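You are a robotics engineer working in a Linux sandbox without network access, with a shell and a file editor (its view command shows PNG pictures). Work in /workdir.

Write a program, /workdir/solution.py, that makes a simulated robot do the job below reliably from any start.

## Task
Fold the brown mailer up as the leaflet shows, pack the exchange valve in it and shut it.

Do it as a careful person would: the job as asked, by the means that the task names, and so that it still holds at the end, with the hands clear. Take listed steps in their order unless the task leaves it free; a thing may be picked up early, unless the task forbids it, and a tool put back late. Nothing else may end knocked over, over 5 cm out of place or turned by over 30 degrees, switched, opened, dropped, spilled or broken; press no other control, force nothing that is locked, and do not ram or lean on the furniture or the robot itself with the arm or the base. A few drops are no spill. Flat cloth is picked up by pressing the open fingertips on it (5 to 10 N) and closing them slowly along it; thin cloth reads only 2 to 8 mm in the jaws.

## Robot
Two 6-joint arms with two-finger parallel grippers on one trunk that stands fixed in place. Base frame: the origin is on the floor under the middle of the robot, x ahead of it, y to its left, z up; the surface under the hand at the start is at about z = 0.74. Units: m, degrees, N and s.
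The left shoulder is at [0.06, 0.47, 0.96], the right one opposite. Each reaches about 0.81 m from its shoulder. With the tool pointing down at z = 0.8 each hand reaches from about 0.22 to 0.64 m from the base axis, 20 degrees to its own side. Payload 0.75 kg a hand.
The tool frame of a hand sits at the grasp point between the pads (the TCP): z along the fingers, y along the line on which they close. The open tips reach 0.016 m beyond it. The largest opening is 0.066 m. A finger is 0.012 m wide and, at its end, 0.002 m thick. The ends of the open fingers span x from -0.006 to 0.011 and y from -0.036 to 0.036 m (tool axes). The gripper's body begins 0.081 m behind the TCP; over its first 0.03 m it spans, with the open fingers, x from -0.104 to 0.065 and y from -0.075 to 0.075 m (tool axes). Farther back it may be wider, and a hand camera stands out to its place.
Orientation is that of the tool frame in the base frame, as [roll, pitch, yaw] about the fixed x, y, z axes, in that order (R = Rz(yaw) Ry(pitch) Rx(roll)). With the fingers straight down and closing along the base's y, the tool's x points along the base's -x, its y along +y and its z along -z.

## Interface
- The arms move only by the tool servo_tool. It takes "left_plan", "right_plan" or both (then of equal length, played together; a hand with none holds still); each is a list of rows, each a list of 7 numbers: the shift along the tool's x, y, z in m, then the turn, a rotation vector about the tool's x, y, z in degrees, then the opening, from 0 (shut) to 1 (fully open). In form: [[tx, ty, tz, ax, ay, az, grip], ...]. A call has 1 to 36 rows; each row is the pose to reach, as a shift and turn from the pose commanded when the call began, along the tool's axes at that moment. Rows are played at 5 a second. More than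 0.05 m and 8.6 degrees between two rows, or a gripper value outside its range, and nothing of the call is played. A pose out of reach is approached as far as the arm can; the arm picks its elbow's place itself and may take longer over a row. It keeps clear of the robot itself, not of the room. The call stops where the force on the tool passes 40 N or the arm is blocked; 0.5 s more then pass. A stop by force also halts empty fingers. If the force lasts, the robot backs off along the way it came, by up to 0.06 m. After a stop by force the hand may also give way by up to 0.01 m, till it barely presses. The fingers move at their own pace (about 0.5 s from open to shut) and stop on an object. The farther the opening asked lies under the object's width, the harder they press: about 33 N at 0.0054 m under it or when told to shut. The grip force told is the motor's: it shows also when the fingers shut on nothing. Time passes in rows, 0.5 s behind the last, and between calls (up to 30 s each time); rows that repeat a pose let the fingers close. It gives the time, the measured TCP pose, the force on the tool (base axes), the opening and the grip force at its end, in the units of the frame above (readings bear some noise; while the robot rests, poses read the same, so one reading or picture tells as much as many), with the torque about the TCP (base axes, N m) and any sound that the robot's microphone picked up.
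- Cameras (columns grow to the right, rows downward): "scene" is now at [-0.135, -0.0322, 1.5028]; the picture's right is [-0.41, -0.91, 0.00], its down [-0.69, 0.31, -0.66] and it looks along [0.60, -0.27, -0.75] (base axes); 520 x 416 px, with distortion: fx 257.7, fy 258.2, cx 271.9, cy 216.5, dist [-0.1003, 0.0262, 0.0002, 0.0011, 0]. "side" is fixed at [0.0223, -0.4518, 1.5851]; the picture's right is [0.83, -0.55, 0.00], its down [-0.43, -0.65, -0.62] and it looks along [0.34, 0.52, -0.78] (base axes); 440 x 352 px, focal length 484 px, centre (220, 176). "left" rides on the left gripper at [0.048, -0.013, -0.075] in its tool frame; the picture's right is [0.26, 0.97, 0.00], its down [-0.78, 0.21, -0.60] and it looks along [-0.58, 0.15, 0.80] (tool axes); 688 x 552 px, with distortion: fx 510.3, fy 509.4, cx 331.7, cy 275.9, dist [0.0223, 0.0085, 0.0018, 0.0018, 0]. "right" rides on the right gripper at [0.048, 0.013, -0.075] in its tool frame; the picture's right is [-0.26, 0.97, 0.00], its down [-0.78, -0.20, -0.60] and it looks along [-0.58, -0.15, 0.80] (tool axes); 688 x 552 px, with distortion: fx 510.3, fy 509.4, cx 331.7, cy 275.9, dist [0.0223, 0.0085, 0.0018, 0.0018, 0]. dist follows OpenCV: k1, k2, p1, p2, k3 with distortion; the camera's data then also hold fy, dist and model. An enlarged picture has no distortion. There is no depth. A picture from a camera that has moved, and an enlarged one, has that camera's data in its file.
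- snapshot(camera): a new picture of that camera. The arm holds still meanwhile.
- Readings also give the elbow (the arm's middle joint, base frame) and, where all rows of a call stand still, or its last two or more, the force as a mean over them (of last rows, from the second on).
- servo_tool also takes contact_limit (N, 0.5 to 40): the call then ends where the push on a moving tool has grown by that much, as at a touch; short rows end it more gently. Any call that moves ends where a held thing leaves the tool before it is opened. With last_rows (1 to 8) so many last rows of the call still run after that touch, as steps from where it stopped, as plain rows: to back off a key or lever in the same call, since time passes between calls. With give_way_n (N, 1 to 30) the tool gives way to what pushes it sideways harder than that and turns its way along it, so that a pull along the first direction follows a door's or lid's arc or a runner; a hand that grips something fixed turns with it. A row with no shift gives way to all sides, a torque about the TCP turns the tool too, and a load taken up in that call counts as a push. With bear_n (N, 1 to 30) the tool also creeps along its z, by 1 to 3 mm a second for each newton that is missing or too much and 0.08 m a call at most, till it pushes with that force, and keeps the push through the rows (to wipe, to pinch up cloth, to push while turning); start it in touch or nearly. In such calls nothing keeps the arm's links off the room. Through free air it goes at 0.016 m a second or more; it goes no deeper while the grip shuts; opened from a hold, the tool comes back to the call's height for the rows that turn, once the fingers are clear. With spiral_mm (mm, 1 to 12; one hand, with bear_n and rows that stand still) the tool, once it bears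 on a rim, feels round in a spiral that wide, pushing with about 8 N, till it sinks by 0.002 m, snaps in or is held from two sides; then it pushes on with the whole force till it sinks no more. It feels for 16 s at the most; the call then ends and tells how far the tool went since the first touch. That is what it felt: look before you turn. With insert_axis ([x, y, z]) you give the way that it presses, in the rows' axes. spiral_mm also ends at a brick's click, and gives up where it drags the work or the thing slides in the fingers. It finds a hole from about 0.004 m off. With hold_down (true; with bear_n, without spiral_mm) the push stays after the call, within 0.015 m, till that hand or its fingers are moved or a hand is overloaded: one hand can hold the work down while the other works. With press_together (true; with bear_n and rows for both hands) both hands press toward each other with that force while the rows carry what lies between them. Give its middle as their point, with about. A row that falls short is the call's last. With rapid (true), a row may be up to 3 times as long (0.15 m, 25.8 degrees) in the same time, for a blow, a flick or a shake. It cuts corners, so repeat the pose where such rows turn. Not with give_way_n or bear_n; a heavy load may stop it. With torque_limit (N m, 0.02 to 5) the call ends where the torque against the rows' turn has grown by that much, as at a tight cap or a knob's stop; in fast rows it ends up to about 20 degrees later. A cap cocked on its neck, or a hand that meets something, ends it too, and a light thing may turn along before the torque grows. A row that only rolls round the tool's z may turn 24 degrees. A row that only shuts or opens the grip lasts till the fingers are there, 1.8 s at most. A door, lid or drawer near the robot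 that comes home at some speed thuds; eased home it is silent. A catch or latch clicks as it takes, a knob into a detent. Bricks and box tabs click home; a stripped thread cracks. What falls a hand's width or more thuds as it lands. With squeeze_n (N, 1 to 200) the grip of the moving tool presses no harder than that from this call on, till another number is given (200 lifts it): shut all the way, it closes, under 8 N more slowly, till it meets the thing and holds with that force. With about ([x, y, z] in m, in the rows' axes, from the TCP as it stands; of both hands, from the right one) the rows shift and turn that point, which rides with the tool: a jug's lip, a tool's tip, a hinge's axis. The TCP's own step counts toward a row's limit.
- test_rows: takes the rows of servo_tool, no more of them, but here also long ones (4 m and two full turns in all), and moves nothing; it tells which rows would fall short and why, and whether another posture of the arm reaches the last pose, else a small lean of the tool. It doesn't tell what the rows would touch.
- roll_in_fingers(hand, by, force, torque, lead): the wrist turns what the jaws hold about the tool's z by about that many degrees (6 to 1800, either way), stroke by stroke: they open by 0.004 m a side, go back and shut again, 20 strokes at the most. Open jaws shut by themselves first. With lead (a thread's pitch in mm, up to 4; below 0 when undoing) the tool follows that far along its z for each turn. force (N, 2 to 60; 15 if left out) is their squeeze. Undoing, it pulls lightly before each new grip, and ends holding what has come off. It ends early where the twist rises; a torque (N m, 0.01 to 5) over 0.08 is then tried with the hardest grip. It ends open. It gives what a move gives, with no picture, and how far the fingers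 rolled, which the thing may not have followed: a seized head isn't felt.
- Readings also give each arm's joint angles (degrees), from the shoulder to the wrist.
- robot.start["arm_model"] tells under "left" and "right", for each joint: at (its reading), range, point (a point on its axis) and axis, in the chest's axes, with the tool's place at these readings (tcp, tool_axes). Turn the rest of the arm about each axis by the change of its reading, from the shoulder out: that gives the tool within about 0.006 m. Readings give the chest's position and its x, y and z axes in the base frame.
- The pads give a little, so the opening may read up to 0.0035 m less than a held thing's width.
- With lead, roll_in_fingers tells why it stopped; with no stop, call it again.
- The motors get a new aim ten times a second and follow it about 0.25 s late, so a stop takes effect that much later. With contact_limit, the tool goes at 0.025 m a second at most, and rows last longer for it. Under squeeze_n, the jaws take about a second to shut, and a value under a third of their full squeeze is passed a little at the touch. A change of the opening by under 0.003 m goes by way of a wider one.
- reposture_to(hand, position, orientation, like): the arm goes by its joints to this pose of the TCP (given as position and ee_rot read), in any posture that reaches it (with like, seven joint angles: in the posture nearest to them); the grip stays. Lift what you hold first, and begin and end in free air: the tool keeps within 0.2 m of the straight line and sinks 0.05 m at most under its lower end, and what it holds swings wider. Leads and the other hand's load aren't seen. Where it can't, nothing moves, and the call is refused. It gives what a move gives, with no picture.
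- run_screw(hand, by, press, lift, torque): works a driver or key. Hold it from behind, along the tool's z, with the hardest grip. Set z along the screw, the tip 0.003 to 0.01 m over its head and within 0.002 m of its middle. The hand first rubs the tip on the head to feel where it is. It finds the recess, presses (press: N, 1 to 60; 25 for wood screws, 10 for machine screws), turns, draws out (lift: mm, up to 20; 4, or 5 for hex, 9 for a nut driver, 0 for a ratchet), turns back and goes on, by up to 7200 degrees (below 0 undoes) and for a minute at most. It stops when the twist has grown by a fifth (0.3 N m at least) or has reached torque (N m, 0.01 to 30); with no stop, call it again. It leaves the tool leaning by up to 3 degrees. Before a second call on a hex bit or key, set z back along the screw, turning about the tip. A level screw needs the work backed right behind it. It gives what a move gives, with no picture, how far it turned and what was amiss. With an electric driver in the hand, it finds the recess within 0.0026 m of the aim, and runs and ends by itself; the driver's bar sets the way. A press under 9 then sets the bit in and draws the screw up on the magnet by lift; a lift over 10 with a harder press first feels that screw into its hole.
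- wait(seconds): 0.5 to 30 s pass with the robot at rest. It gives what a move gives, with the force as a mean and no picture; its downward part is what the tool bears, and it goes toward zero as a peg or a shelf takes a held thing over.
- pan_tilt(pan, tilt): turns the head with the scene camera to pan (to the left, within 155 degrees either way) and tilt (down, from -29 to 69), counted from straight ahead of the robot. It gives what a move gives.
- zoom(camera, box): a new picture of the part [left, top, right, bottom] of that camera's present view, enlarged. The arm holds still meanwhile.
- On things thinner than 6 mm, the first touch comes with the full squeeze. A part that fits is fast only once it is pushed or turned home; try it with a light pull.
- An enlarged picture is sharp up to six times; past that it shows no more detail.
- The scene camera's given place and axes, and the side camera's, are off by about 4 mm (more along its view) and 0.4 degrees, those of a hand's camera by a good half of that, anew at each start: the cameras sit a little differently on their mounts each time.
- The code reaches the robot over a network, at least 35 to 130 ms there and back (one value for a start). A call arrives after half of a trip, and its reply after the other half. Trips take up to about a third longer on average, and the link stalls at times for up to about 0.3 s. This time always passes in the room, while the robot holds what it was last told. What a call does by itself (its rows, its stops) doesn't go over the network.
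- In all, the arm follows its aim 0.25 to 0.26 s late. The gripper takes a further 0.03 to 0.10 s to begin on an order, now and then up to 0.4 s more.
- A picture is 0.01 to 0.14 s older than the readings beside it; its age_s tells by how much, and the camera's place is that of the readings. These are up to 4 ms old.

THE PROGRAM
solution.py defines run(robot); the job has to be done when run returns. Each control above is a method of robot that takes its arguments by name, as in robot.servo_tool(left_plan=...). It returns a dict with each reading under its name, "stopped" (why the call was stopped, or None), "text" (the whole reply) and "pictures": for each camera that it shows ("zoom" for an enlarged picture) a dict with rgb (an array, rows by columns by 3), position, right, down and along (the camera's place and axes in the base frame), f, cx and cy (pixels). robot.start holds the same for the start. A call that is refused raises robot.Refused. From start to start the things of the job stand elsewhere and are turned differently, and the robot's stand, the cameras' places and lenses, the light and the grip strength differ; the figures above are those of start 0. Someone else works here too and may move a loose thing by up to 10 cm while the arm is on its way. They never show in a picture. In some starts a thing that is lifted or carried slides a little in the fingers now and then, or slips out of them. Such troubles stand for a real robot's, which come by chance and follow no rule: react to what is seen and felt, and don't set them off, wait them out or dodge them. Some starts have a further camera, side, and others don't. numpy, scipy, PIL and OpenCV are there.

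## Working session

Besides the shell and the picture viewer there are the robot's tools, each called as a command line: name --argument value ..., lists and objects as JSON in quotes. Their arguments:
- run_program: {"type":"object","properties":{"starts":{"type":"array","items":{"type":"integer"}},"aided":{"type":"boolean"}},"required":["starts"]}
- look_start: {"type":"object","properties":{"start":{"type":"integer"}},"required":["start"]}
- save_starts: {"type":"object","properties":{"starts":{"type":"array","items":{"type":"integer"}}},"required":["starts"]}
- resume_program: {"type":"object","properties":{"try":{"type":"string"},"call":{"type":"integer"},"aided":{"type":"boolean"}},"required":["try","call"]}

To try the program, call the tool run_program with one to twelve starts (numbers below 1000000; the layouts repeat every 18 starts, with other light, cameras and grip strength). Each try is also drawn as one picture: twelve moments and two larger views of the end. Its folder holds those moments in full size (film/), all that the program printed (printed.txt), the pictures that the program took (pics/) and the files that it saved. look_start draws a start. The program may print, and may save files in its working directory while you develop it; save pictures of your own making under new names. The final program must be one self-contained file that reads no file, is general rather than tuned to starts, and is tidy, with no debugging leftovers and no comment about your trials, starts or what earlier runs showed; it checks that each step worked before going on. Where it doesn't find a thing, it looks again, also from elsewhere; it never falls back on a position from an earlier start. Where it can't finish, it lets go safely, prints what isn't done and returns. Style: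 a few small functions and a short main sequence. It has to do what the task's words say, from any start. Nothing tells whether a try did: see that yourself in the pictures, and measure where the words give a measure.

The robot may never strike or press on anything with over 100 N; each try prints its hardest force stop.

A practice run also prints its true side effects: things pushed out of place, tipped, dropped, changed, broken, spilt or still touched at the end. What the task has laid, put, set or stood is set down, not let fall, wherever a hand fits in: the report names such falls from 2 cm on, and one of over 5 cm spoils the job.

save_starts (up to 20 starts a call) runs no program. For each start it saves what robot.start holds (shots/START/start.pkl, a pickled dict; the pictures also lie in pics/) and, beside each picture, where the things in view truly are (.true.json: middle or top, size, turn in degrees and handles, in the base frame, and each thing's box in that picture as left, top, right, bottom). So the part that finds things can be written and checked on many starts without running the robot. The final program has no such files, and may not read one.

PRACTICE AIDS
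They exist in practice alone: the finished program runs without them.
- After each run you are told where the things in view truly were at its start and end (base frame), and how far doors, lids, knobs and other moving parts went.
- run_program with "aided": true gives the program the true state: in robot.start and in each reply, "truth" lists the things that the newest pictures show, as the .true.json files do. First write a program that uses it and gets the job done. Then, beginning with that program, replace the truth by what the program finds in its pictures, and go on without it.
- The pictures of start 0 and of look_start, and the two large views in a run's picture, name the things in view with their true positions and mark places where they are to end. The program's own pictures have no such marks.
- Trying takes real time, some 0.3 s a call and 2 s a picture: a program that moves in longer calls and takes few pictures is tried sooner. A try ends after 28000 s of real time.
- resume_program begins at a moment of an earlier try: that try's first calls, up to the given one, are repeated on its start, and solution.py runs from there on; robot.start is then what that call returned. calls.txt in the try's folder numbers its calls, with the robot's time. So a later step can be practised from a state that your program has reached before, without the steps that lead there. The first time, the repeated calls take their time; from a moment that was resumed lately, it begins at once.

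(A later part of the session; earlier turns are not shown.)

```bash
cd /workdir; cat p/a_base.py
```

```text
"""Folds the roll-end mailer as its leaflet shows, packs the exchange valve and shuts the lid.

Lengths are in mm and angles in degrees. Most poses are given in the box frame: its origin is on the
table under the middle of the box's bottom, X points to the right, Y to the lid and Z up.
"""
import contextlib
import re

import cv2
import numpy as np
from scipy.spatial.transform import Rotation

TABLE = 740.0
LEFT, RIGHT = -1, 1
SIDES = (LEFT, RIGHT)
NAME = {LEFT: 'left', RIGHT: 'right'}


class Trouble(Exception):
    """A step did not go as it should."""


# ---------------------------------------------------------------- poses

def vec(*values):
    return np.array(values, float)


def unit(v):
    return np.asarray(v, float) / np.linalg.norm(v)


def turn(rotvec):
    return cv2.Rodrigues(np.radians(np.asarray(rotvec, float)))[0]


def rotvec(R):
    return Rotation.from_matrix(R).as_rotvec(degrees=True)


def rx(a):
    return turn([a, 0, 0])


def ry(a):
    return turn([0, a, 0])


def rz(a):
    return turn([0, 0, a])


def pose(p=(0, 0, 0), R=np.eye(3)):
    T = np.eye(4)
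    T[:3, :3], T[:3, 3] = R, p
    return T


def place(x, y, yaw):
    return pose((x, y, TABLE), rz(yaw))


def heading(T):
    return np.degrees(np.arctan2(T[1, 0], T[0, 0]))


def carry(T, points):
    return np.asarray(points, float) @ T[:3, :3].T + T[:3, 3]


def tool(side, out=0, back=0, spin=0):
    """Fingers down, closing along Y, camera outward; then spun, leaned outward and leaned back."""
    return rx(-back) @ ry(side * out) @ rz(side * spin) @ np.diag([side, -side, -1.0])


# ---------------------------------------------------------------- the mailer

CARD = 3.0
WALL = [(-95, 59), (95, 59), (95, 117), (-95, 117)]
NOTCH = [(10.6, 117), (9, 111), (5, 107.5), (0, 106.3), (-5, 107.5), (-9, 111), (-10.6, 117)]
EAR = [(95, 62.4), (146, 62.4), (149.8, 66), (149.8, 99.2), (124, 113.3), (95, 115.3)]
INNER = [(163, 57), (219, 53.5), (219, 42.5), (222.3, 40.5), (222.3, 22), (219, 20)]
WING = [(87.2, 119.3), (94, 120), (100, 122.7), (106, 127), (112, 133), (124, 148.5), (136, 168),
        (136, 207.5), (87.2, 224.5)]
FLAP = [(82.5, 231.3), (82.5, 260), (81, 269), (76, 277), (69, 281.7), (60, 283)]


def panels():
    """name -> (parent, direction away from the crease, the crease's place on it, outline when flat)"""
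    def rect(x0, x1, y0, y1):
        return np.array([(x0, y0), (x1, y0), (x1, y1), (x0, y1)], float)

    table = {
        'bottom': (None, (0, 0), 0, rect(-98.3, 98.3, -59, 59)),
        'front': ('bottom', (0, -1), 59, np.array(WALL[:3] + NOTCH + WALL[3:]) * (1, -1)),
        'back': ('bottom', (0, 1), 59, rect(-95, 95, 59, 117.2)),
        'lid': ('back', (0, 1), 117.2, rect(-87.2, 87.2, 117.2, 231.3)),
        'flap': ('lid', (0, 1), 231.3, np.vstack([FLAP, np.array(FLAP[::-1]) * (-1, 1)]))}
    for s in SIDES:
        for name, parent, at, outline in (
                ('front ear', 'front', 95, np.array(EAR) * (1, -1)),
                ('back ear', 'back', 95, np.array(EAR)),
                ('outer', 'bottom', 98.3, rect(98.3, 156.4, -60.5, 60.5)),
                ('top', ('outer', s), 156.4, rect(156.4, 163, -57, 57)),
                ('inner', ('top', s), 163, np.vstack([INNER, np.array(INNER[::-1]) * (1, -1)])),
                ('wing', 'lid', 87.2, np.array(WING))):
            table[name, s] = (parent, (s, 0), at, outline * (s, 1))
    return table


PANELS = panels()


def side_creases(side):
    return ('outer', side), ('top', side), ('inner', side)


def folded(name, angles):
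    """Takes a panel from the flat blank to where it is with the creases at these angles."""
    parent, away, at, _ = PANELS[name]
    if parent is None:
        return np.eye(4)
    R = turn(vec(away[1], -away[0], 0) * angles.get(name, 0))
    crease = vec(away[0] * at, away[1] * at, CARD / 2)
    return folded(parent, angles) @ pose(crease - R @ crease, R)


# ---------------------------------------------------------------- the arms

UPPER, ELBOW_SET, FOREARM, HAND, TIP, JAWS = 300.0, 60.0, 300.0, 215.6, 16.0, 66.0
FLANGE = ry(90)
SAG = vec(0, .17, .15, .8, .5, .5)          # degrees a joint hangs, per N m of weight
SOFT = vec(.53, .23, .215, 1, .7, 1.2)      # degrees a joint gives, per N m of load
STICK = vec(.25, .15, .42, .12, .12, .25)   # degrees a joint trails by its friction
STICK_LOAD = vec(0, .085, 0, 0, 0, 0)       # and per N m of weight
LOWEST, HIGHEST = vec(-175, -104, 2, -175, -105, -175), vec(175, 70, 178, 175, 126, 175)


def shoulder(side):
    return vec(60, -470 * side, 960)


def chain(side, q):
    """The pose of the fingertips, and a point and the axis of each joint."""
    top = shoulder(side)
    R0 = rz(side * q[0])
    R1 = R0 @ ry(q[1])
    R2 = R1 @ ry(q[2] - 90)
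    R3 = R2 @ rx(side * q[3])
    R4 = R3 @ ry(q[4])
    R = R4 @ rx(side * q[5]) @ FLANGE
    elbow = top + R1 @ (ELBOW_SET, 0, UPPER)
    wrist = elbow + FOREARM * R2[:, 0]
    axes = [side * R0[:, 2], R0[:, 1], R1[:, 1], side * R2[:, 0], R3[:, 1], side * R4[:, 0]]
    return pose(wrist + HAND * R[:, 2], R), np.array([top, top, elbow, wrist, wrist, wrist]), np.array(axes)


def joints_for(side, T):
    """The two sets of joint angles that put the fingertips at T: with the wrist bent as usual, and flipped."""
    d = T[:3, 3] - HAND * T[:3, 2] - shoulder(side)
    reach, upper = np.linalg.norm(d), np.hypot(ELBOW_SET, UPPER)
    if reach > upper + FOREARM:
        raise Trouble(f'a place is out of the {NAME[side]} arm\'s reach')
    bend = np.degrees(np.arctan2(ELBOW_SET, UPPER))
    q0 = np.degrees(np.arctan2(d[1], d[0]))
    q1 = 90 - bend - np.degrees(np.arctan2(d[2], np.hypot(d[0], d[1]))
                                + np.arccos((upper ** 2 + reach ** 2 - FOREARM ** 2) / (2 * upper * reach)))
    q2 = 180 + bend - np.degrees(np.arccos((upper ** 2 + FOREARM ** 2 - reach ** 2) / (2 * upper * FOREARM)))
    a, b, c = Rotation.from_matrix((rz(q0) @ ry(q1 + q2 - 90)).T @ T[:3, :3] @ FLANGE.T).as_euler('XYX', True)
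    return np.array([(side * q0, q1, q2, side * a, b, side * c),
                     (side * q0, q1, q2, side * (a - 180 * np.sign(a)), -b, side * (c - 180 * np.sign(c)))])


def nearest(postures, q):
    return postures[np.abs(postures - q).sum(1).argmin()]


class Arm:
    """One arm: how its readings differ from the truth, and what it was last told."""

    def __init__(self, side, reading):
        self.side, self.name = side, NAME[side]
        self.offset, self.base, self.holds = np.zeros(6), np.eye(4), 0
        self.rest(reading)

    def rest(self, reading):
        """At the start and after a stop, the arm is told to be where it is."""
        self.play, self.force = np.zeros(6), np.zeros(3)
        self.q = self.read(reading)
        self.told = chain(self.side, self.q)[0]
        self.grip = min(JAWS, 1000 * reading[self.name + '_width'])

    def read(self, reading):
        rough = np.delete(reading[self.name + '_joint angles'], 2)
        R = Rotation.from_euler('xyz', reading[self.name + '_ee_rot'], degrees=True).as_matrix()
        T = pose(1000 * vec(*reading[self.name + '_position']) + TIP * R[:, 2], R)
        fine = nearest(joints_for(self.side, T), rough)
        return (fine + rough) / 2 if np.abs(fine - rough).max() < 1 else rough

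    def true_pose(self, q):
        return self.base @ chain(self.side, q + self.offset)[0]

    def solve(self, T):
        return joints_for(self.side, np.linalg.inv(self.base) @ T) - self.offset

    def order(self):
        """The pose to ask for, so that the soft joints come to rest at self.q, pushing with self.force."""
        T, points, axes = chain(self.side, self.q)
        masses = ((1, .8, points[1:3].mean(0)), (2, .7, points[2:4].mean(0)),
                  (5, .85, points[3] + 75 * T[:3, 2] - 10 * T[:3, 0]))
        weight = sum(np.cross(axes, at - points)[:, 2] * -9.81e-3 * kg * (np.arange(6) <= last)
                     for last, kg, at in masses)
        load = np.cross(axes, T[:3, 3] - points) @ self.force / 1000
        lead = SOFT * load - SAG * weight + self.play * (STICK + STICK_LOAD * np.abs(weight))
        if np.any(self.q + lead < LOWEST) or np.any(self.q + lead > HIGHEST):
            raise Trouble(f'a joint of the {self.name} arm would reach its end')
        return chain(self.side, self.q + lead)[0]


def tcp(T):
    return (T[:3, 3] - TIP * T[:3, 2]) / 1000


def one_row(T, goal):
    """As much of the way from one pose to another as a row may go."""
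    shift, spin = goal[:3, 3] - T[:3, 3], rotvec(T[:3, :3].T @ goal[:3, :3])
    part = 1 / max(1, np.linalg.norm(shift) / 47, np.linalg.norm(spin) / 8.4)
    return pose(T[:3, 3] + part * shift, T[:3, :3] @ turn(part * spin))


class Cell:
    """The robot with both arms, and what is known of the mailer."""

    def __init__(self, robot):
        self.robot, self.reading = robot, robot.start
        self.arms = {s: Arm(s, robot.start) for s in SIDES}
        self.box, self.angles, self.valve = place(360, 0, -90), dict.fromkeys(PANELS, 0.0), None
        self.head, self.overview = np.eye(4), None

    def call(self, control, **arguments):
        reply = getattr(self.robot, control)(**arguments)
        if 'left_position' in reply:
            self.reading = reply
        return reply

    def tips(self, side):
        """Where the fingertips are, in the box frame."""
        arm = self.arms[side]
        return np.linalg.inv(self.box) @ arm.true_pose(arm.read(self.reading))

    def aim(self, side):
        """Where the fingertips were sent, in the box frame."""
        arm = self.arms[side]
        return np.linalg.inv(self.box) @ arm.true_pose(arm.q)

    def width(self, side):
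        return 1000 * self.reading[NAME[side] + '_width']

    def jump(self, side, T, flip=False):
        """Goes by the joints, through free air, to a pose in the base frame; flip bends the wrist the other way."""
        arm = self.arms[side]
        q = arm.solve(T)[int(flip)]
        arm.play, arm.q, arm.force = np.sign(q - arm.read(self.reading)), q, np.zeros(3)
        T = arm.told = arm.order()
        self.call('reposture_to', hand=arm.name, position=tcp(T).tolist(), like=np.insert(q, 2, 0).tolist(),
                  orientation=Rotation.from_matrix(T[:3, :3]).as_euler('xyz', True).tolist())

    def steps(self, side, way, speed):
        """Cuts a list of waypoints into rows of (pose, opening, force), all in the box frame."""
        arm, rows = self.arms[side], []
        T, grip, force = self.aim(side), arm.grip, self.box[:3, :3].T @ arm.force
        for point in way:
            goal = point['T'] if 'T' in point else pose(point.get('p', T[:3, 3]), point.get('R', T[:3, :3]))
            shift = goal[:3, 3] + point.get('by', 0) - T[:3, 3]
            spin = rotvec(T[:3, :3].T @ goal[:3, :3])
            opening, push = point.get('grip', grip) - grip, np.subtract(point.get('force', force), force)
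            count = max(point.get('rows', 1), int(np.ceil(max(
                np.linalg.norm(shift) * 5 / point.get('speed', speed) + np.linalg.norm(push) / 10,
                np.linalg.norm(spin) / 6.5 + np.linalg.norm(push) / 20))))
            rows += [(pose(T[:3, 3] + shift * k, T[:3, :3] @ turn(spin * k)), grip + opening * k, force + push * k)
                     for k in np.arange(1, count + 1) / count]
            T, grip, force = rows[-1]
        return rows

    def plan(self, side, rows):
        """Turns rows into those that servo_tool takes."""
        arm = self.arms[side]
        start, plan = arm.told, []
        for T, arm.grip, force in rows:
            q = nearest(arm.solve(self.box @ T), arm.q)
            arm.play = np.clip(arm.play + (q - arm.q) / .08, -1, 1)
            arm.q, arm.force = q, self.box[:3, :3] @ force
            arm.holds *= arm.grip < 1
            goal = arm.told = one_row(arm.told, arm.order())
            plan.append([*(start[:3, :3].T @ (tcp(goal) - tcp(start))),
                         *rotvec(start[:3, :3].T @ goal[:3, :3]), np.clip(arm.grip / JAWS, 0, 1)])
        return np.round(plan, 6).tolist()

    def move(self, ways, speed=150, **options):
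        """Moves the hands along their waypoints: dicts of T or p and R, by, grip, force, rows and speed."""
        rows = {s: self.steps(s, way, speed) for s, way in ways.items()}
        while count := max(map(len, rows.values())):
            rows = {s: own + own[-1:] * (count - len(own)) for s, own in rows.items()}
            plans = {NAME[s] + '_plan': self.plan(s, own[:36]) for s, own in rows.items()}
            stopped = self.call('servo_tool', **plans, **options)['stopped']
            if any(self.width(s) < arm.holds for s, arm in self.arms.items()):
                raise Trouble('a hand has lost its hold')
            if not stopped:
                rows = {s: own[36:] for s, own in rows.items()}
                continue
            if 'left the tool' not in stopped:
                raise Trouble(f'a move was stopped ({stopped})')
            # Card that slides between the fingers counts as a thing let go, and both arms go slack where they are.
            row = int(re.search(r'in row (\d+)|$', stopped).group(1) or 36)
            left = {s: rows[s][min(row, count) - 1:] if s in rows else self.steps(s, [{}], speed) for s in SIDES}
            for s, arm in self.arms.items():
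                arm.rest(self.reading)
                arm.grip = left[s][0][1]
            rows = {s: self.steps(s, [{}] + [dict(T=T, grip=grip, force=force) for T, grip, force in own], 200)
                    for s, own in left.items()}
```

```bash
cd /workdir; cat p/c_steps.py
```

```text
# ---------------------------------------------------------------- moves

FREE = dict(force=(0, 0, 0), rows=2)
WALL_PLACE, VALVE_ASIDE = place(420, 0, -90), place(576, -290, -90)


def corner(R, grip=0, toward=(0, 0, -1)):
    """From the middle of the fingertips to the lowest inner corner of the finger that lies that way."""
    y = R[:, 1] * np.sign(R[:, 1] @ toward + 1e-9)
    return y * grip / 2 + R[:, 0] * (2.5 + 6 * np.clip(-10 * R[2, 0], -1, 1))


def rest_place(side):
    return vec(side * 290, -15, 200)


def enter(c, side, R, flip=False):
    """Takes up an orientation out at the side, where the hand has room to swing."""
    for detour in (tool(side, 25), tool(side, 50), None):
        try:
            return c.jump(side, c.box @ pose(rest_place(side), R), flip)
        except c.robot.Refused:
            if detour is None:
                raise
            c.jump(side, c.box @ pose(rest_place(side) + (0, 0, 30), detour))


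def grab(c, side, way, least=1, most=4.5):
    """Goes along the waypoints, shuts the jaws and checks that they hold something of the right width."""
    c.move({side: way + [dict(grip=0, rows=5), dict(rows=2)]})
    if not least < c.width(side) < most:
        raise Trouble(f'the {NAME[side]} hand has missed its grip')
    c.arms[side].holds = least


def withdraw(c):
    """Sets the valve down if it is held, lets go and takes both hands out of the way, back along their fingers."""
    for arm in c.arms.values():
        loaded, arm.holds = 20 < arm.holds < c.width(arm.side), 0
        arm.rest(c.reading)
        if loaded:
            with contextlib.suppress(Trouble):
                c.move({arm.side: [dict(by=vec(0, 0, 12 - c.aim(arm.side)[2, 3]), grip=0)]}, contact_limit=15)
            arm.rest(c.reading)
    for s, arm in c.arms.items():
        T = c.aim(s)
        if np.linalg.norm(T[:3, 3] - rest_place(s)) > 60:
            c.move({s: [dict(grip=min(JAWS, arm.grip + 15 * (arm.grip > 1)), rows=3), dict(T=T @ pose((0, 0, -75))),
                        dict(by=vec(s * 40, 0, 50)), dict(p=rest_place(s))]}, speed=100, squeeze_n=200)
        enter(c, s, tool(s, 25))


def press(c, spots, force):
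    """Puts shut fingertips on the card and presses; spots gives a point and an orientation for each hand."""
    ways = {}
    for s, (spot, R) in spots.items():
        enter(c, s, R)
        p = vec(0, 0, 2 * abs(R[2, 1])) + spot - corner(R)
        ways[s] = [dict(p=(p[0] + s * 40, p[1] - 30, 125), grip=0), dict(p=p + (0, 0, 10)), dict(p=p, speed=30),
                   dict(force=(0, 0, -force), rows=3)]
    c.move(ways)


def hold_bottom(c, s):
    press(c, {s: ((s * 22, -15, CARD), tool(s, 29, -7, 180))}, 22)


def let_go(c, *sides):
    c.move({s: [FREE, dict(by=vec(0, 0, 10), speed=50), dict(by=vec(s * 40, -25, 110)), dict(p=rest_place(s), speed=190)]
            for s in sides})


def slide(c, goal, forces):
    """Both hands move on as they are, and take the blank along."""
    step = np.linalg.inv(c.box) @ goal
    ways = {}
    for s in SIDES:
        T = step @ c.aim(s)
        rub = -.4 * forces[s][2] * unit(T[:3, 3] - c.aim(s)[:3, 3])
        ways[s] = [dict(force=forces[s] + rub, rows=3), dict(T=T, rows=20), dict(force=forces[s], rows=2)]
    c.move(ways, speed=190)
    c.box = goal


def drag(c, goal):
    """Slides the mailer over the table, with the fingertips on two spots that are in easy reach all the way."""
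    blank = c.angles['back'] < 20
    flat = ((128, 0), (195, 0), (0, 0), (64, 0), (122, 85), (108, 185))[:6 if blank else 2]
    spots = np.array([(s * x, y, CARD) if c.angles['outer', s] < 45 else (s * 95, -25, 61) for s in SIDES for x, y in flat])
    x, y, _ = np.stack([carry(T, spots) for T in (c.box, goal)]).T
    left, right = ((np.hypot(x - 360, y + 140 * s) + 20 * (290 - x).clip(0)).max(1) for s in SIDES)
    cost = left[:, None] + right + 20 * (255 - (y[:, None] - y).min(2)).clip(0)
    R = rz((heading(goal) - heading(c.box)) / 2)
    best = np.unravel_index(cost.argmin(), cost.shape)
    press(c, {s: (spots[k], R @ tool(s, 29, 10 if blank else -5)) for s, k in zip(SIDES, best)}, 6)
    slide(c, goal, {s: (0, 0, -6) for s in SIDES})
    let_go(c, *SIDES)


def scoop(side, lean, back=0):
    """Closing along X with the camera to the back, leaned so that the outer finger is a ramp."""
    return ry(side * lean) @ tool(side, 0, back, 90)


def push_edge(c, side, spot, R):
    """Sets the outer fingertip on the table and pushes it against a cut edge; the other hand takes up the push.

    Gives the way from the spot on the edge to the middle of the fingertips.
    """
    inward, hold = vec(-side, 0, 0), c.box[:3, :3].T @ c.arms[-side].force
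    off = -corner(R, 40, -inward)
    start = spot - 5 * inward + off
    enter(c, side, R, flip=True)
    c.move({side: [dict(p=start + (0, 0, 110), grip=40), dict(p=start + (0, 0, 8)), dict(p=start, speed=20),
                   dict(force=(0, 0, -5), rows=2)]})
    off[2] = c.tips(side)[2, 3]
    c.move({side: [dict(p=spot - 5 * inward + off, force=4 * inward - (0, 0, 5), rows=2), dict(p=spot + off, rows=3),
                   dict(force=13 * inward - (0, 0, 5), rows=4)],
            -side: [dict(rows=5), dict(force=hold - 8 * inward, rows=4)]})
    tell(c,'push',SIDES)
    return off


def raise_wing(c):
    """Lifts the left wing by friction: the fingertip keeps pushing on its edge and swings up round the crease."""
    wing, spot = ('wing', LEFT), vec(-136, 188, 0)
    press(c, {RIGHT: ((-5, 185, CARD), tool(RIGHT, 35, -15))}, 15)
    off, way = push_edge(c, LEFT, spot, scoop(LEFT, 15, 4)), [dict(force=(13, 0, 0), rows=2)]
    for a in range(3, 40, 3):
        T = folded(wing, {wing: a})
        way.append(dict(p=carry(T, spot) + off, force=T[:3, :3] @ (13, 0, np.interp(a, (0, 15, 25, 45), (1.3, 4.3, 4.3, 2.4)))))
    c.move({LEFT: way + [dict(rows=8)]}); tell(c,'pried',SIDES)
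    c.move({LEFT: [FREE, dict(by=vec(-30, 0, 25), speed=80), dict(by=vec(-30, 0, 80)), dict(p=rest_place(LEFT))],
            RIGHT: [dict(force=(0, 0, -15), rows=2)]})
    let_go(c, RIGHT)


def wing_grasp(back, wing, depth=111):
    T = folded(('wing', LEFT), {'back': back, ('wing', LEFT): wing})
    return T @ pose((-depth, 182, CARD / 2), rx(-90) @ tool(LEFT, 78))


def fold_back(c):
    press(c, {RIGHT: ((-30, -10, CARD), tool(RIGHT, 25, -3, 15))}, 15)
    T = wing_grasp(0, 36)
    R = T[:3, :3]
    under = vec(-112, 182, 1) - corner(R, 56)
    enter(c, LEFT, R, flip=True)
    grab(c, LEFT, [dict(p=under + (-45, 0, 70), grip=56), dict(p=under + (-40, 0, 8)), dict(p=under + (-35, 0, 0), speed=30),
                   dict(p=under, speed=50), dict(T=T, grip=0, rows=7)])
    tell(c,'pinch',SIDES)

    def at(a, lift, down):
        return dict(T=wing_grasp(a, np.interp(a, (10, 45, 90, 145), (36, 3, 0, -18))), force=rx(a) @ (0, -down, lift))

    c.move({LEFT: [at(a, np.interp(a, (0, 15, 25, 45), (.5, 3, 3, 1.6)), -1) for a in range(3, 82, 3)]}); tell(c,'80',SIDES)
    slide(c, WALL_PLACE, {LEFT: (0, -1.5, 0), RIGHT: (0, 0, -6)}); tell(c,'slid',SIDES)
    c.move({LEFT: [at(81, 1.5, 4)]})
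    let_go(c, RIGHT)
    c.move({LEFT: [at(a, 1.5, np.interp(a, (95, 152), (5, 2))) for a in range(84, 153, 4)]}); tell(c,'over',[LEFT])
    press(c, {RIGHT: ((20, 11, 34), tool(RIGHT, 25, 5))}, 3); tell(c,'touch',SIDES)
    c.move({RIGHT: [dict(by=vec(0, -7, -12), force=(0, 0, -6), speed=20), dict(rows=3)]}); tell(c,'F6',SIDES)
    c.move({RIGHT: [dict(force=(0, 0, -12), rows=3), dict(rows=3)]}); tell(c,'F12',SIDES)
    c.call('wait', seconds=12); tell(c,'held',[RIGHT])
    c.move({RIGHT: [FREE, dict(by=vec(0, 10, 20), speed=50)]})
    let_go(c, RIGHT)
    c.move({LEFT: [at(a, 0, 3) for a in range(148, 87, -6)] + [at(85, 0, 0)]})
    c.move({LEFT: [dict(grip=40, rows=3), dict(by=vec(-70, 0, 0)), dict(p=rest_place(LEFT))]}); tell(c,'off',[LEFT])


def tipped(angle):
    """The blank tipped up about its back crease."""
    R = rx(-angle)
    return pose((0, 59, 0) - R @ (0, 59, 0), R)


def raise_front(c):
    hold = wing_grasp(c.angles['back'], 5)
    enter(c, LEFT, hold[:3, :3], flip=True)
    grab(c, LEFT, [dict(p=hold[:3, 3] - (70, 0, 0), grip=45), dict(T=hold, speed=80)])
    c.move({LEFT: [dict(T=tipped(a) @ hold) for a in range(3, 31, 3)]}); tell(c,'tipped',[LEFT])

    def at(tip, a, down=0):
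        T = tipped(tip) @ folded('front', {'front': a}) @ pose((40, -84, CARD / 2), rx(90) @ tool(RIGHT))
        return dict(T=T, force=(0, 0, -down))

    T = at(15, 21)['T']
    enter(c, RIGHT, T[:3, :3])
    grab(c, RIGHT, [dict(p=T[:3, 3] + (190, 25, 80), grip=JAWS), dict(p=T[:3, 3] + (140, 12, 8)), dict(T=T)])
    tell(c,'both',SIDES)
    c.move({RIGHT: [at(15 - k, 21 + 3 * k, 3) for k in range(1, 16)],
             LEFT: [dict(T=wing_grasp(c.angles['back'] - 30 + 2.8 * k, 5)) for k in range(1, 16)]})
    c.move({LEFT: [dict(T=wing_grasp(86, 5)), dict(grip=45, rows=3), dict(by=vec(-70, 0, 0)), dict(p=rest_place(LEFT))]})
    c.move({RIGHT: [at(0, a, 3) for a in range(69, 109, 3)]})
    c.call('wait', seconds=2)
    c.move({RIGHT: [at(0, a, 1) for a in range(100, 59, -5)] + [dict(grip=25, force=(0, 0, 0), rows=3), dict(by=vec(0, -22, 40)),
                    dict(by=vec(60, 0, 80)), dict(p=rest_place(RIGHT))]})


def fold_front(c):
    press(c, {RIGHT: ((108, 14, CARD), tool(RIGHT, 40))}, 14)
    R = tool(LEFT, 10, -20)
    enter(c, LEFT, R)

    def at(a, push=0):
        T = folded('front', {'front': a})
        return dict(p=carry(T, (35, -104, 0)) - corner(R, 25, (0, -1, 0)), force=T[:3, 2] * push)

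    first = at(30)['p']
    c.move({LEFT: [dict(p=(-120, -130, 150), grip=25), dict(p=first + (0, 0, 60)), dict(p=first, speed=80)]
            + [at(a, 3.5 * (a > 45)) for a in range(36, 157, 6)]}); tell(c,'over',SIDES)
    c.move({LEFT: [at(156, 8), dict(rows=3)]}); tell(c,'F8',SIDES)
    c.call('wait', seconds=12); tell(c,'held',[LEFT])
    c.move({LEFT: [at(a) for a in range(145, 69, -15)]
            + [dict(by=vec(0, -10, 45)), dict(p=(-150, -110, 150)), dict(p=rest_place(LEFT))]})
    let_go(c, RIGHT)


def fold_ears(c, s):
    hold_bottom(c, -s)
    for wall, y, R, upto in (('back', 92, tool(s, 58), 140), ('front', -90, tool(s, 20, 0, 45), 150)):
        ear = (wall + ' ear', s)

        def at(a, push=0):
            T = folded(ear, {**c.angles, ear: a})
            swing = np.interp(a, (30, 140), (0, -35 * s * (wall == 'back')))
            return dict(p=carry(T, (s * 134, y, -6)), R=rz(swing) @ R, force=T[:3, 2] * push)

        if c.angles[ear] > 68:
            continue
        enter(c, s, R, flip=wall == 'back')
        first = at(-50 if wall == 'back' else -30)['p']
        c.move({s: [dict(p=first + (s * 60, 0, 70 if wall == 'back' else 110), grip=0), dict(p=first + (s * 25, 0, 15)),
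                    dict(p=first)] + [at(a, 1.5) for a in range(-20, upto + 1, 10)]}, speed=100)
        tell(c,wall,[s]); c.call('wait', seconds=6)
        c.move({s: [at(a) for a in range(upto - 15, 59, -15)] + [dict(by=vec(s * 50, 0, 60)), dict(p=rest_place(s))]})
    let_go(c, -s)


def square_walls(c, s):
    R = tool(s, 35)
    enter(c, s, R)
    c.move({s: [dict(p=(s * 175, 115, 135), grip=0), dict(p=(s * 118, 115, 125)), dict(p=(s * 118, 53, 125), speed=60), dict(rows=3),
                dict(p=(s * 118, 80, 125), speed=30), dict(p=(s * 175, 80, 135)), dict(p=(s * 140, -100, 90)), dict(p=(s * 80, -100, 42)),
                dict(p=(s * 80, -61, 42), speed=60), dict(rows=3), dict(p=(s * 80, -75, 42), speed=30), dict(p=(s * 140, -85, 90)), dict(p=rest_place(s))]})


def lift_side(c, s):
    """Wedges a finger under the edge of a flat side and breaks the crease of its outer wall."""
    def at(a):
        return dict(p=carry(folded(('outer', s), {('outer', s): a}), (s * 196, -5, 0)) + off, force=(0, 0, 0))

    hold_bottom(c, -s)
    square_walls(c, s); tell(c,'squared',[-s])
    off = push_edge(c, s, vec(s * 219, -5, 0), scoop(s, 45))
    c.move({s: [at(a) for a in range(3, 76, 4)] + [dict(rows=5)], -s: [dict(force=(0, 0, -22), rows=10)]}); fine(c,s,'lifted')
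    c.move({s: [at(a) for a in range(65, 19, -9)] + [dict(by=vec(s * 70, 0, 40)), dict(p=rest_place(s))]})
    let_go(c, -s)


def on_side(s, angles, r, R, push=0, gap=None):
    """A fingertip on an inner wall, r from its crease; with gap, the other finger is so far behind the outer wall."""
    T = folded(('inner', s), dict(zip(side_creases(s), angles)))
    p = carry(T, (s * (163 + r), -25, 0))
    grip = 0 if gap is None else min(JAWS, (gap + max(0, 99.8 - s * p[0])) / abs(R[0, 1]))
    return dict(p=p - corner(R, grip, (-s, 0, 0)), R=R, grip=grip, force=push * T[:3, 2])


def crease_side(c, s):
    """Pushes a side wall up and breaks the crease at its top, by a push close to that crease."""
    R, (outer, top, inner) = scoop(s, 50), (c.angles[name] for name in side_creases(s))
    start = on_side(s, (max(3, outer - 10), top, inner), 44, R)
    hold_bottom(c, -s)
    enter(c, s, R, flip=True)
    c.move({s: [{**start, 'by': vec(s * 50, 0, 15)}, {**start, 'speed': 60}]
            + [on_side(s, (a, top + 5, inner + 5), 40, R, 1.5) for a in np.linspace(outer, 90, 10)]}); fine(c,s,'outer up')
    c.move({s: [{**on_side(s, (90, 8, 10), 12, R), 'speed': 60}] + [on_side(s, (90, a, 14), 12, R, 9) for a in range(16, 89, 8)]}); fine(c,s,'arc')
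    c.move({s: [dict(force=(-s * 4, 0, -20), rows=3), dict(rows=2)]})
    c.call('wait', seconds=6); fine(c,s,'bar')
    c.move({s: [FREE, dict(by=vec(s * 10, 0, 15), speed=60), dict(p=(s * 175, -25, 85), speed=80), dict(p=rest_place(s))]})
    let_go(c, -s)


def roll_side(c, s):
    """Rolls the inner wall down between the fingers, pinches the two walls together and works the tabs home."""
    outer, top, inner = (c.angles[name] for name in side_creases(s))
    bend, R = top + inner, scoop(s, 15, 4)
    start = on_side(s, (outer - 14, 52, bend - 52), 35, R, gap=JAWS)
    way = [{**start, 'by': vec(s * 30, 0, 25)}, {**start, 'speed': 60}]
    way += [on_side(s, (outer - 14 + (104 - outer) * k, 52 + 12 * k, bend - 52), 35, R, 1.5, JAWS) for k in np.linspace(.2, 1, 5)]
    hold_bottom(c, -s)
    enter(c, s, scoop(s, -10, 4))
    c.move({s: way}); fine(c,s,'up')
    way = []
    for a in np.linspace(bend + 20, 175, 12):
        top = np.interp(a, (76, 100, 155, 178), (66, 86, 86, 68))
        way.append(on_side(s, (90, top, a - top), np.interp(a, (105, 150), (35, 45)),
                           scoop(s, np.interp(a, (90, 140), (15, 3)), 4), 3, np.interp(a, (105, 130), (25, 0))))
    grab(c, s, way + [dict(grip=0, by=vec(s * 2, 0, 1), rows=4)], 6, 21); fine(c,s,'pinch')
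    c.move({s: [dict(rows=3), dict(force=(0, 0, -19), rows=3), dict(by=vec(0, 0, -7), speed=10), dict(rows=3)]}, squeeze_n=14); fine(c,s,'slid')
    c.move({s: [dict(force=(0, 0, -10), rows=5), dict(R=scoop(s, -7, 4), rows=6), dict(rows=3)]}, squeeze_n=200); fine(c,s,'rocked')
    c.move({s: [dict(R=scoop(s, 0, 4), grip=20, force=(0, 0, 0), rows=4), dict(rows=2)]}); fine(c,s,'open')
    R = tool(s, 5, -8)
    p = vec(s * 91, -25, 62) - R[:, 0] * 2.5
    c.move({s: [dict(by=vec(0, 0, 75)), dict(p=p + (0, 0, 20), R=R, grip=0), dict(p=p, speed=40),
                dict(force=(0, 0, -25), rows=4), dict(rows=6)]}); fine(c,s,'pressed')
    let_go(c, s)
    let_go(c, -s)


def on_valve(where, lean, back=0, up=0):
    """The right hand's pose with its fingers round the valve's middle, or that much to the back and above."""
    along = pose((where[0, 3], where[1, 3], 0), rz((heading(where) + 90) % 180 - 90))
    return along @ pose((0, back, up + 23), rx(lean)) @ pose((0, 0, -11), tool(RIGHT))


def take_valve(c, lean):
    """Grips the valve by its middle, having looked again from just above it; gives its place."""
    c.jump(RIGHT, c.box @ on_valve(find_valve(c), lean, up=115))
    here = find_valve(c)
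    grab(c, RIGHT, [dict(T=on_valve(here, lean, up=100), grip=JAWS), dict(rows=2), dict(T=on_valve(here, lean, up=45)),
                    dict(T=on_valve(here, lean), speed=80), dict(rows=2)], 31, 39); tell(c,'grip',[RIGHT])
    return here


def set_valve_aside(c):
    here, there = take_valve(c, 0), np.linalg.inv(c.box) @ VALVE_ASIDE
    c.move({RIGHT: [dict(T=on_valve(here, 0, up=14), force=(0, 0, 3), speed=50), dict(T=on_valve(there, 0, up=14)),
                    dict(T=on_valve(there, 0), force=(0, 0, 0), speed=30), dict(rows=2)]}); tell(c,'set',[RIGHT])
    c.move({RIGHT: [dict(grip=JAWS, rows=4), dict(by=vec(0, 0, 130))]})
    c.jump(RIGHT, place(345, -290, -90) @ pose((0, 0, 200), tool(RIGHT, 25)))


def on_flap(c, s, angle, down=0):
    T = folded('flap', {**c.angles, 'flap': angle}) @ pose((s * 52, 253, CARD / 2), rx(-90) @ tool(s, 58))
    return dict(T=T, force=(0, 0, -down))


def take_flap(c, s):
    T = on_flap(c, s, c.angles['flap'])['T']
    enter(c, s, T[:3, :3], flip=True)
    grab(c, s, [dict(T=T @ pose((0, 0, -70)), grip=50), dict(T=T, speed=80)])
    c.move({s: [on_flap(c, s, c.angles['flap'], 7)]}); tell(c,'flap held',[s])


def leave_flap(c, s):
    c.move({s: [FREE, dict(grip=25, rows=3), dict(T=c.aim(s) @ pose((0, 0, -70))), dict(p=rest_place(s))]})


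def fold_flap(c, s):
    c.move({s: [on_flap(c, s, a, np.interp(a, (0, 100), (8, 5))) for a in range(5, 101, 5)]}); tell(c,'100',[s])
    c.call('wait', seconds=3)
    c.move({s: [on_flap(c, s, a, 5) for a in range(94, 53, -5)]})
    c.angles['flap'] = 54


def fold_wing(c, s):
    wing = ('wing', s)

    def held(a):
        return folded(wing, {**c.angles, wing: a}) @ pose((s * 111, 190, CARD / 2), rx(-90) @ tool(s, 78))

    def squeezed(a, push=0):
        p = carry(folded(wing, {wing: a}), (s * 124, 183, 0))
        grip = p[2] + np.interp(a, (100, 130), (14, -2))
        T = folded('lid', c.angles) @ pose(p - (0, 0, grip / 2), rx(-90) @ tool(s, 78))
        return dict(T=T, grip=grip, force=(-s * push * np.sin(np.radians(a)), 0, 0))

    T = held(c.angles[wing])
    enter(c, s, T[:3, :3], flip=True)
    grab(c, s, [dict(T=T @ pose((0, 0, -70)), grip=50), dict(T=T, speed=80)]); tell(c,'wing held',SIDES)
    c.move({s: [dict(T=held(a)) for a in range(5, 106, 5)]}); tell(c,'105',SIDES)
    c.call('wait', seconds=3)
    c.move({s: [dict(T=held(a)) for a in range(99, 53, -5)] + [dict(grip=25, rows=3), dict(T=held(54) @ pose((0, 0, -45)))]})
    c.move({s: [{**squeezed(54), 'by': vec(s * 45, 0, 0)}] + [squeezed(a, 5) for a in range(52, 153, 5)],
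            -s: [dict(rows=12), dict(force=(s * 3, 0, -7), rows=5)]}, speed=100); tell(c,'155',SIDES)
    c.call('wait', seconds=7); tell(c,'155',SIDES)
    c.move({s: [squeezed(a) for a in range(140, 109, -15)] + [{**squeezed(90), 'grip': JAWS, 'by': vec(0, -6, 0), 'rows': 3},
                dict(by=vec(s * 70, 0, 0)), dict(p=rest_place(s))], -s: [dict(force=(0, 0, -5), rows=3)]})


def pack(c):
    """Carries the valve low over the table to the box's side, then over the wall and down between the walls."""
    def at(back, up, **more):
        return dict(T=on_valve(np.eye(4), 13, back, up), **more)

    here = take_valve(c, 13)
    c.move({RIGHT: [dict(T=on_valve(here, 13, up=15), force=(0, 0, 3), speed=50)]})
    if here[0, 3] > 130:
        c.move({RIGHT: [dict(by=vec(max(0, 280 - here[0, 3]), 0, 0)), at(-22, 15, by=vec(280, 0, 0))]})
        look(c)
    c.move({RIGHT: [dict(by=vec(0, 0, 65)), at(-22, 80), at(-22, 35, speed=80), at(6, 12, speed=60),
                    at(6, 3, force=(0, 0, 0), speed=20), dict(rows=2)]}); tell(c,'set',[RIGHT])
    c.move({RIGHT: [dict(grip=46, rows=4), at(-2, 40, speed=60), at(-35, 80), dict(p=rest_place(RIGHT))]})


def fold_lid_side(c, s):
    """One hand holds the tuck flap, and folds it if it is still flat; the other folds the wing."""
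    take_flap(c, -s)
    if c.angles['flap'] < 40:
        fold_flap(c, -s)
    fold_wing(c, s)
    leave_flap(c, -s)


BACKSTOP = vec(55, 65.3, 45)


def on_lid(lid, flap, back=90):
    """A point on the outside of the tuck flap, and one on the lid near its front edge."""
    angles = {'back': back, 'lid': lid, 'flap': flap}
    return carry(folded('flap', angles), (10, 269, -1)), carry(folded('lid', angles), (10, 209, -1))


def fingers_at(point, finger, lean, grip, force=(0, 0, 0)):
    """The left hand, leaned to the front, with its front (-1) or its back (1) fingertip at a point."""
    R = tool(LEFT, 12, -lean)
    return dict(p=point - finger * R[:, 1] * grip / 2, R=R, grip=grip, force=force)


def tuck(c):
    """Leans the lid over by its flap, bends the flap in between the fingers and lowers it behind the front wall."""
    def led(lid, flap, push=0, pull=0, back=90):
        force = rx(back + lid + flap) @ (0, pull, push)
        return fingers_at(on_lid(lid, flap, back)[0], -1, np.interp(lid, (50, 80), (22, 45)),
                          np.interp(lid, (50, 58), (48, 0)), force)

    def forked(lid, flap):
        low, high = on_lid(lid, flap)
        _, y, z = high - low
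        return fingers_at(low, -1, np.degrees(np.arctan2(z, y)), np.hypot(y, z), rx(90 + lid) @ (0, -2.5, 1.5))

    lid = c.angles['lid']
    first = led(lid, c.angles['flap'] - 5, back=c.angles['back'])
    enter(c, LEFT, first['R'])
    c.move({LEFT: [{**first, 'p': (-130, first['p'][1], max(200, first['p'][2] + 60))}, {**first, 'by': vec(0, 0, 20)},
                   {**first, 'speed': 60}]}); tell(c,'ready',SIDES)
    way = [led(max(lid, a), flap, push) for a, flap, push in ((4, 60, 1.5), (8, 74, 2.5), (12, 84, 3.5))]
    way += [led(a, flap, 3.8, np.sign(48 - lid)) for a, flap in np.linspace((max(lid, 12), 84), (48, 95), 9)[1:]]
    trace(c, {LEFT: way + [forked(a, flap) for a, flap in np.linspace((48, 95), (56, 109), 5)[1:]],
            RIGHT: [dict(rows=7), dict(p=BACKSTOP, rows=4), dict(force=(0, -1.5, 0), rows=2)]}, 4, speed=100)
    c.move({LEFT: [forked(a, 109) for a in range(58, 71, 3)]}, speed=60); tell(c,'in',SIDES)
    c.move({LEFT: [fingers_at(on_lid(70, 90)[1], 1, 36, 44, (0, 0, -2)), fingers_at(on_lid(77, 90)[1], 1, 22, 48, (0, 0, -2))]},
           speed=50); tell(c,'let',SIDES)


def shut(c):
    """The right hand backs the box up; the left tucks the flap in, unless it is in already, and presses the lid home."""
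    def pressing(lid, grip, force):
        return fingers_at(on_lid(lid, 90)[1], 1, 22, grip, (0, 0, -force))

    enter(c, RIGHT, rz(min(28, -63 - heading(c.box))) @ tool(RIGHT, 52))
    c.move({RIGHT: [dict(p=BACKSTOP + (130, 30, 40), grip=0), dict(p=BACKSTOP + (0, 17, 0))]})
    if c.angles['lid'] > 60 and c.angles['flap'] > 80:
        enter(c, LEFT, tool(LEFT, 12, -22))
        c.move({LEFT: [{**pressing(35, 48, 0), 'by': vec(-100, 0, 30)}, pressing(45, 48, 0), pressing(60, 48, 0)]})
    else:
        tuck(c)
    c.move({LEFT: [pressing(83, 48, 2), pressing(91, 48, 4), {**pressing(91, 33, 5), 'rows': 4}], RIGHT: [FREE]}, speed=50); tell(c,'pressed',SIDES)
    c.call('wait', seconds=10); tell(c,'held',SIDES)
    c.move({LEFT: [{**pressing(90, 48, 0), 'rows': 4}, dict(by=vec(0, 0, 25), speed=40), dict(by=vec(0, 0, 50)), dict(p=rest_place(LEFT))],
            RIGHT: [dict(by=vec(0, 15, 0), speed=50), dict(by=vec(130, 15, 40)), dict(p=rest_place(RIGHT))]})
```

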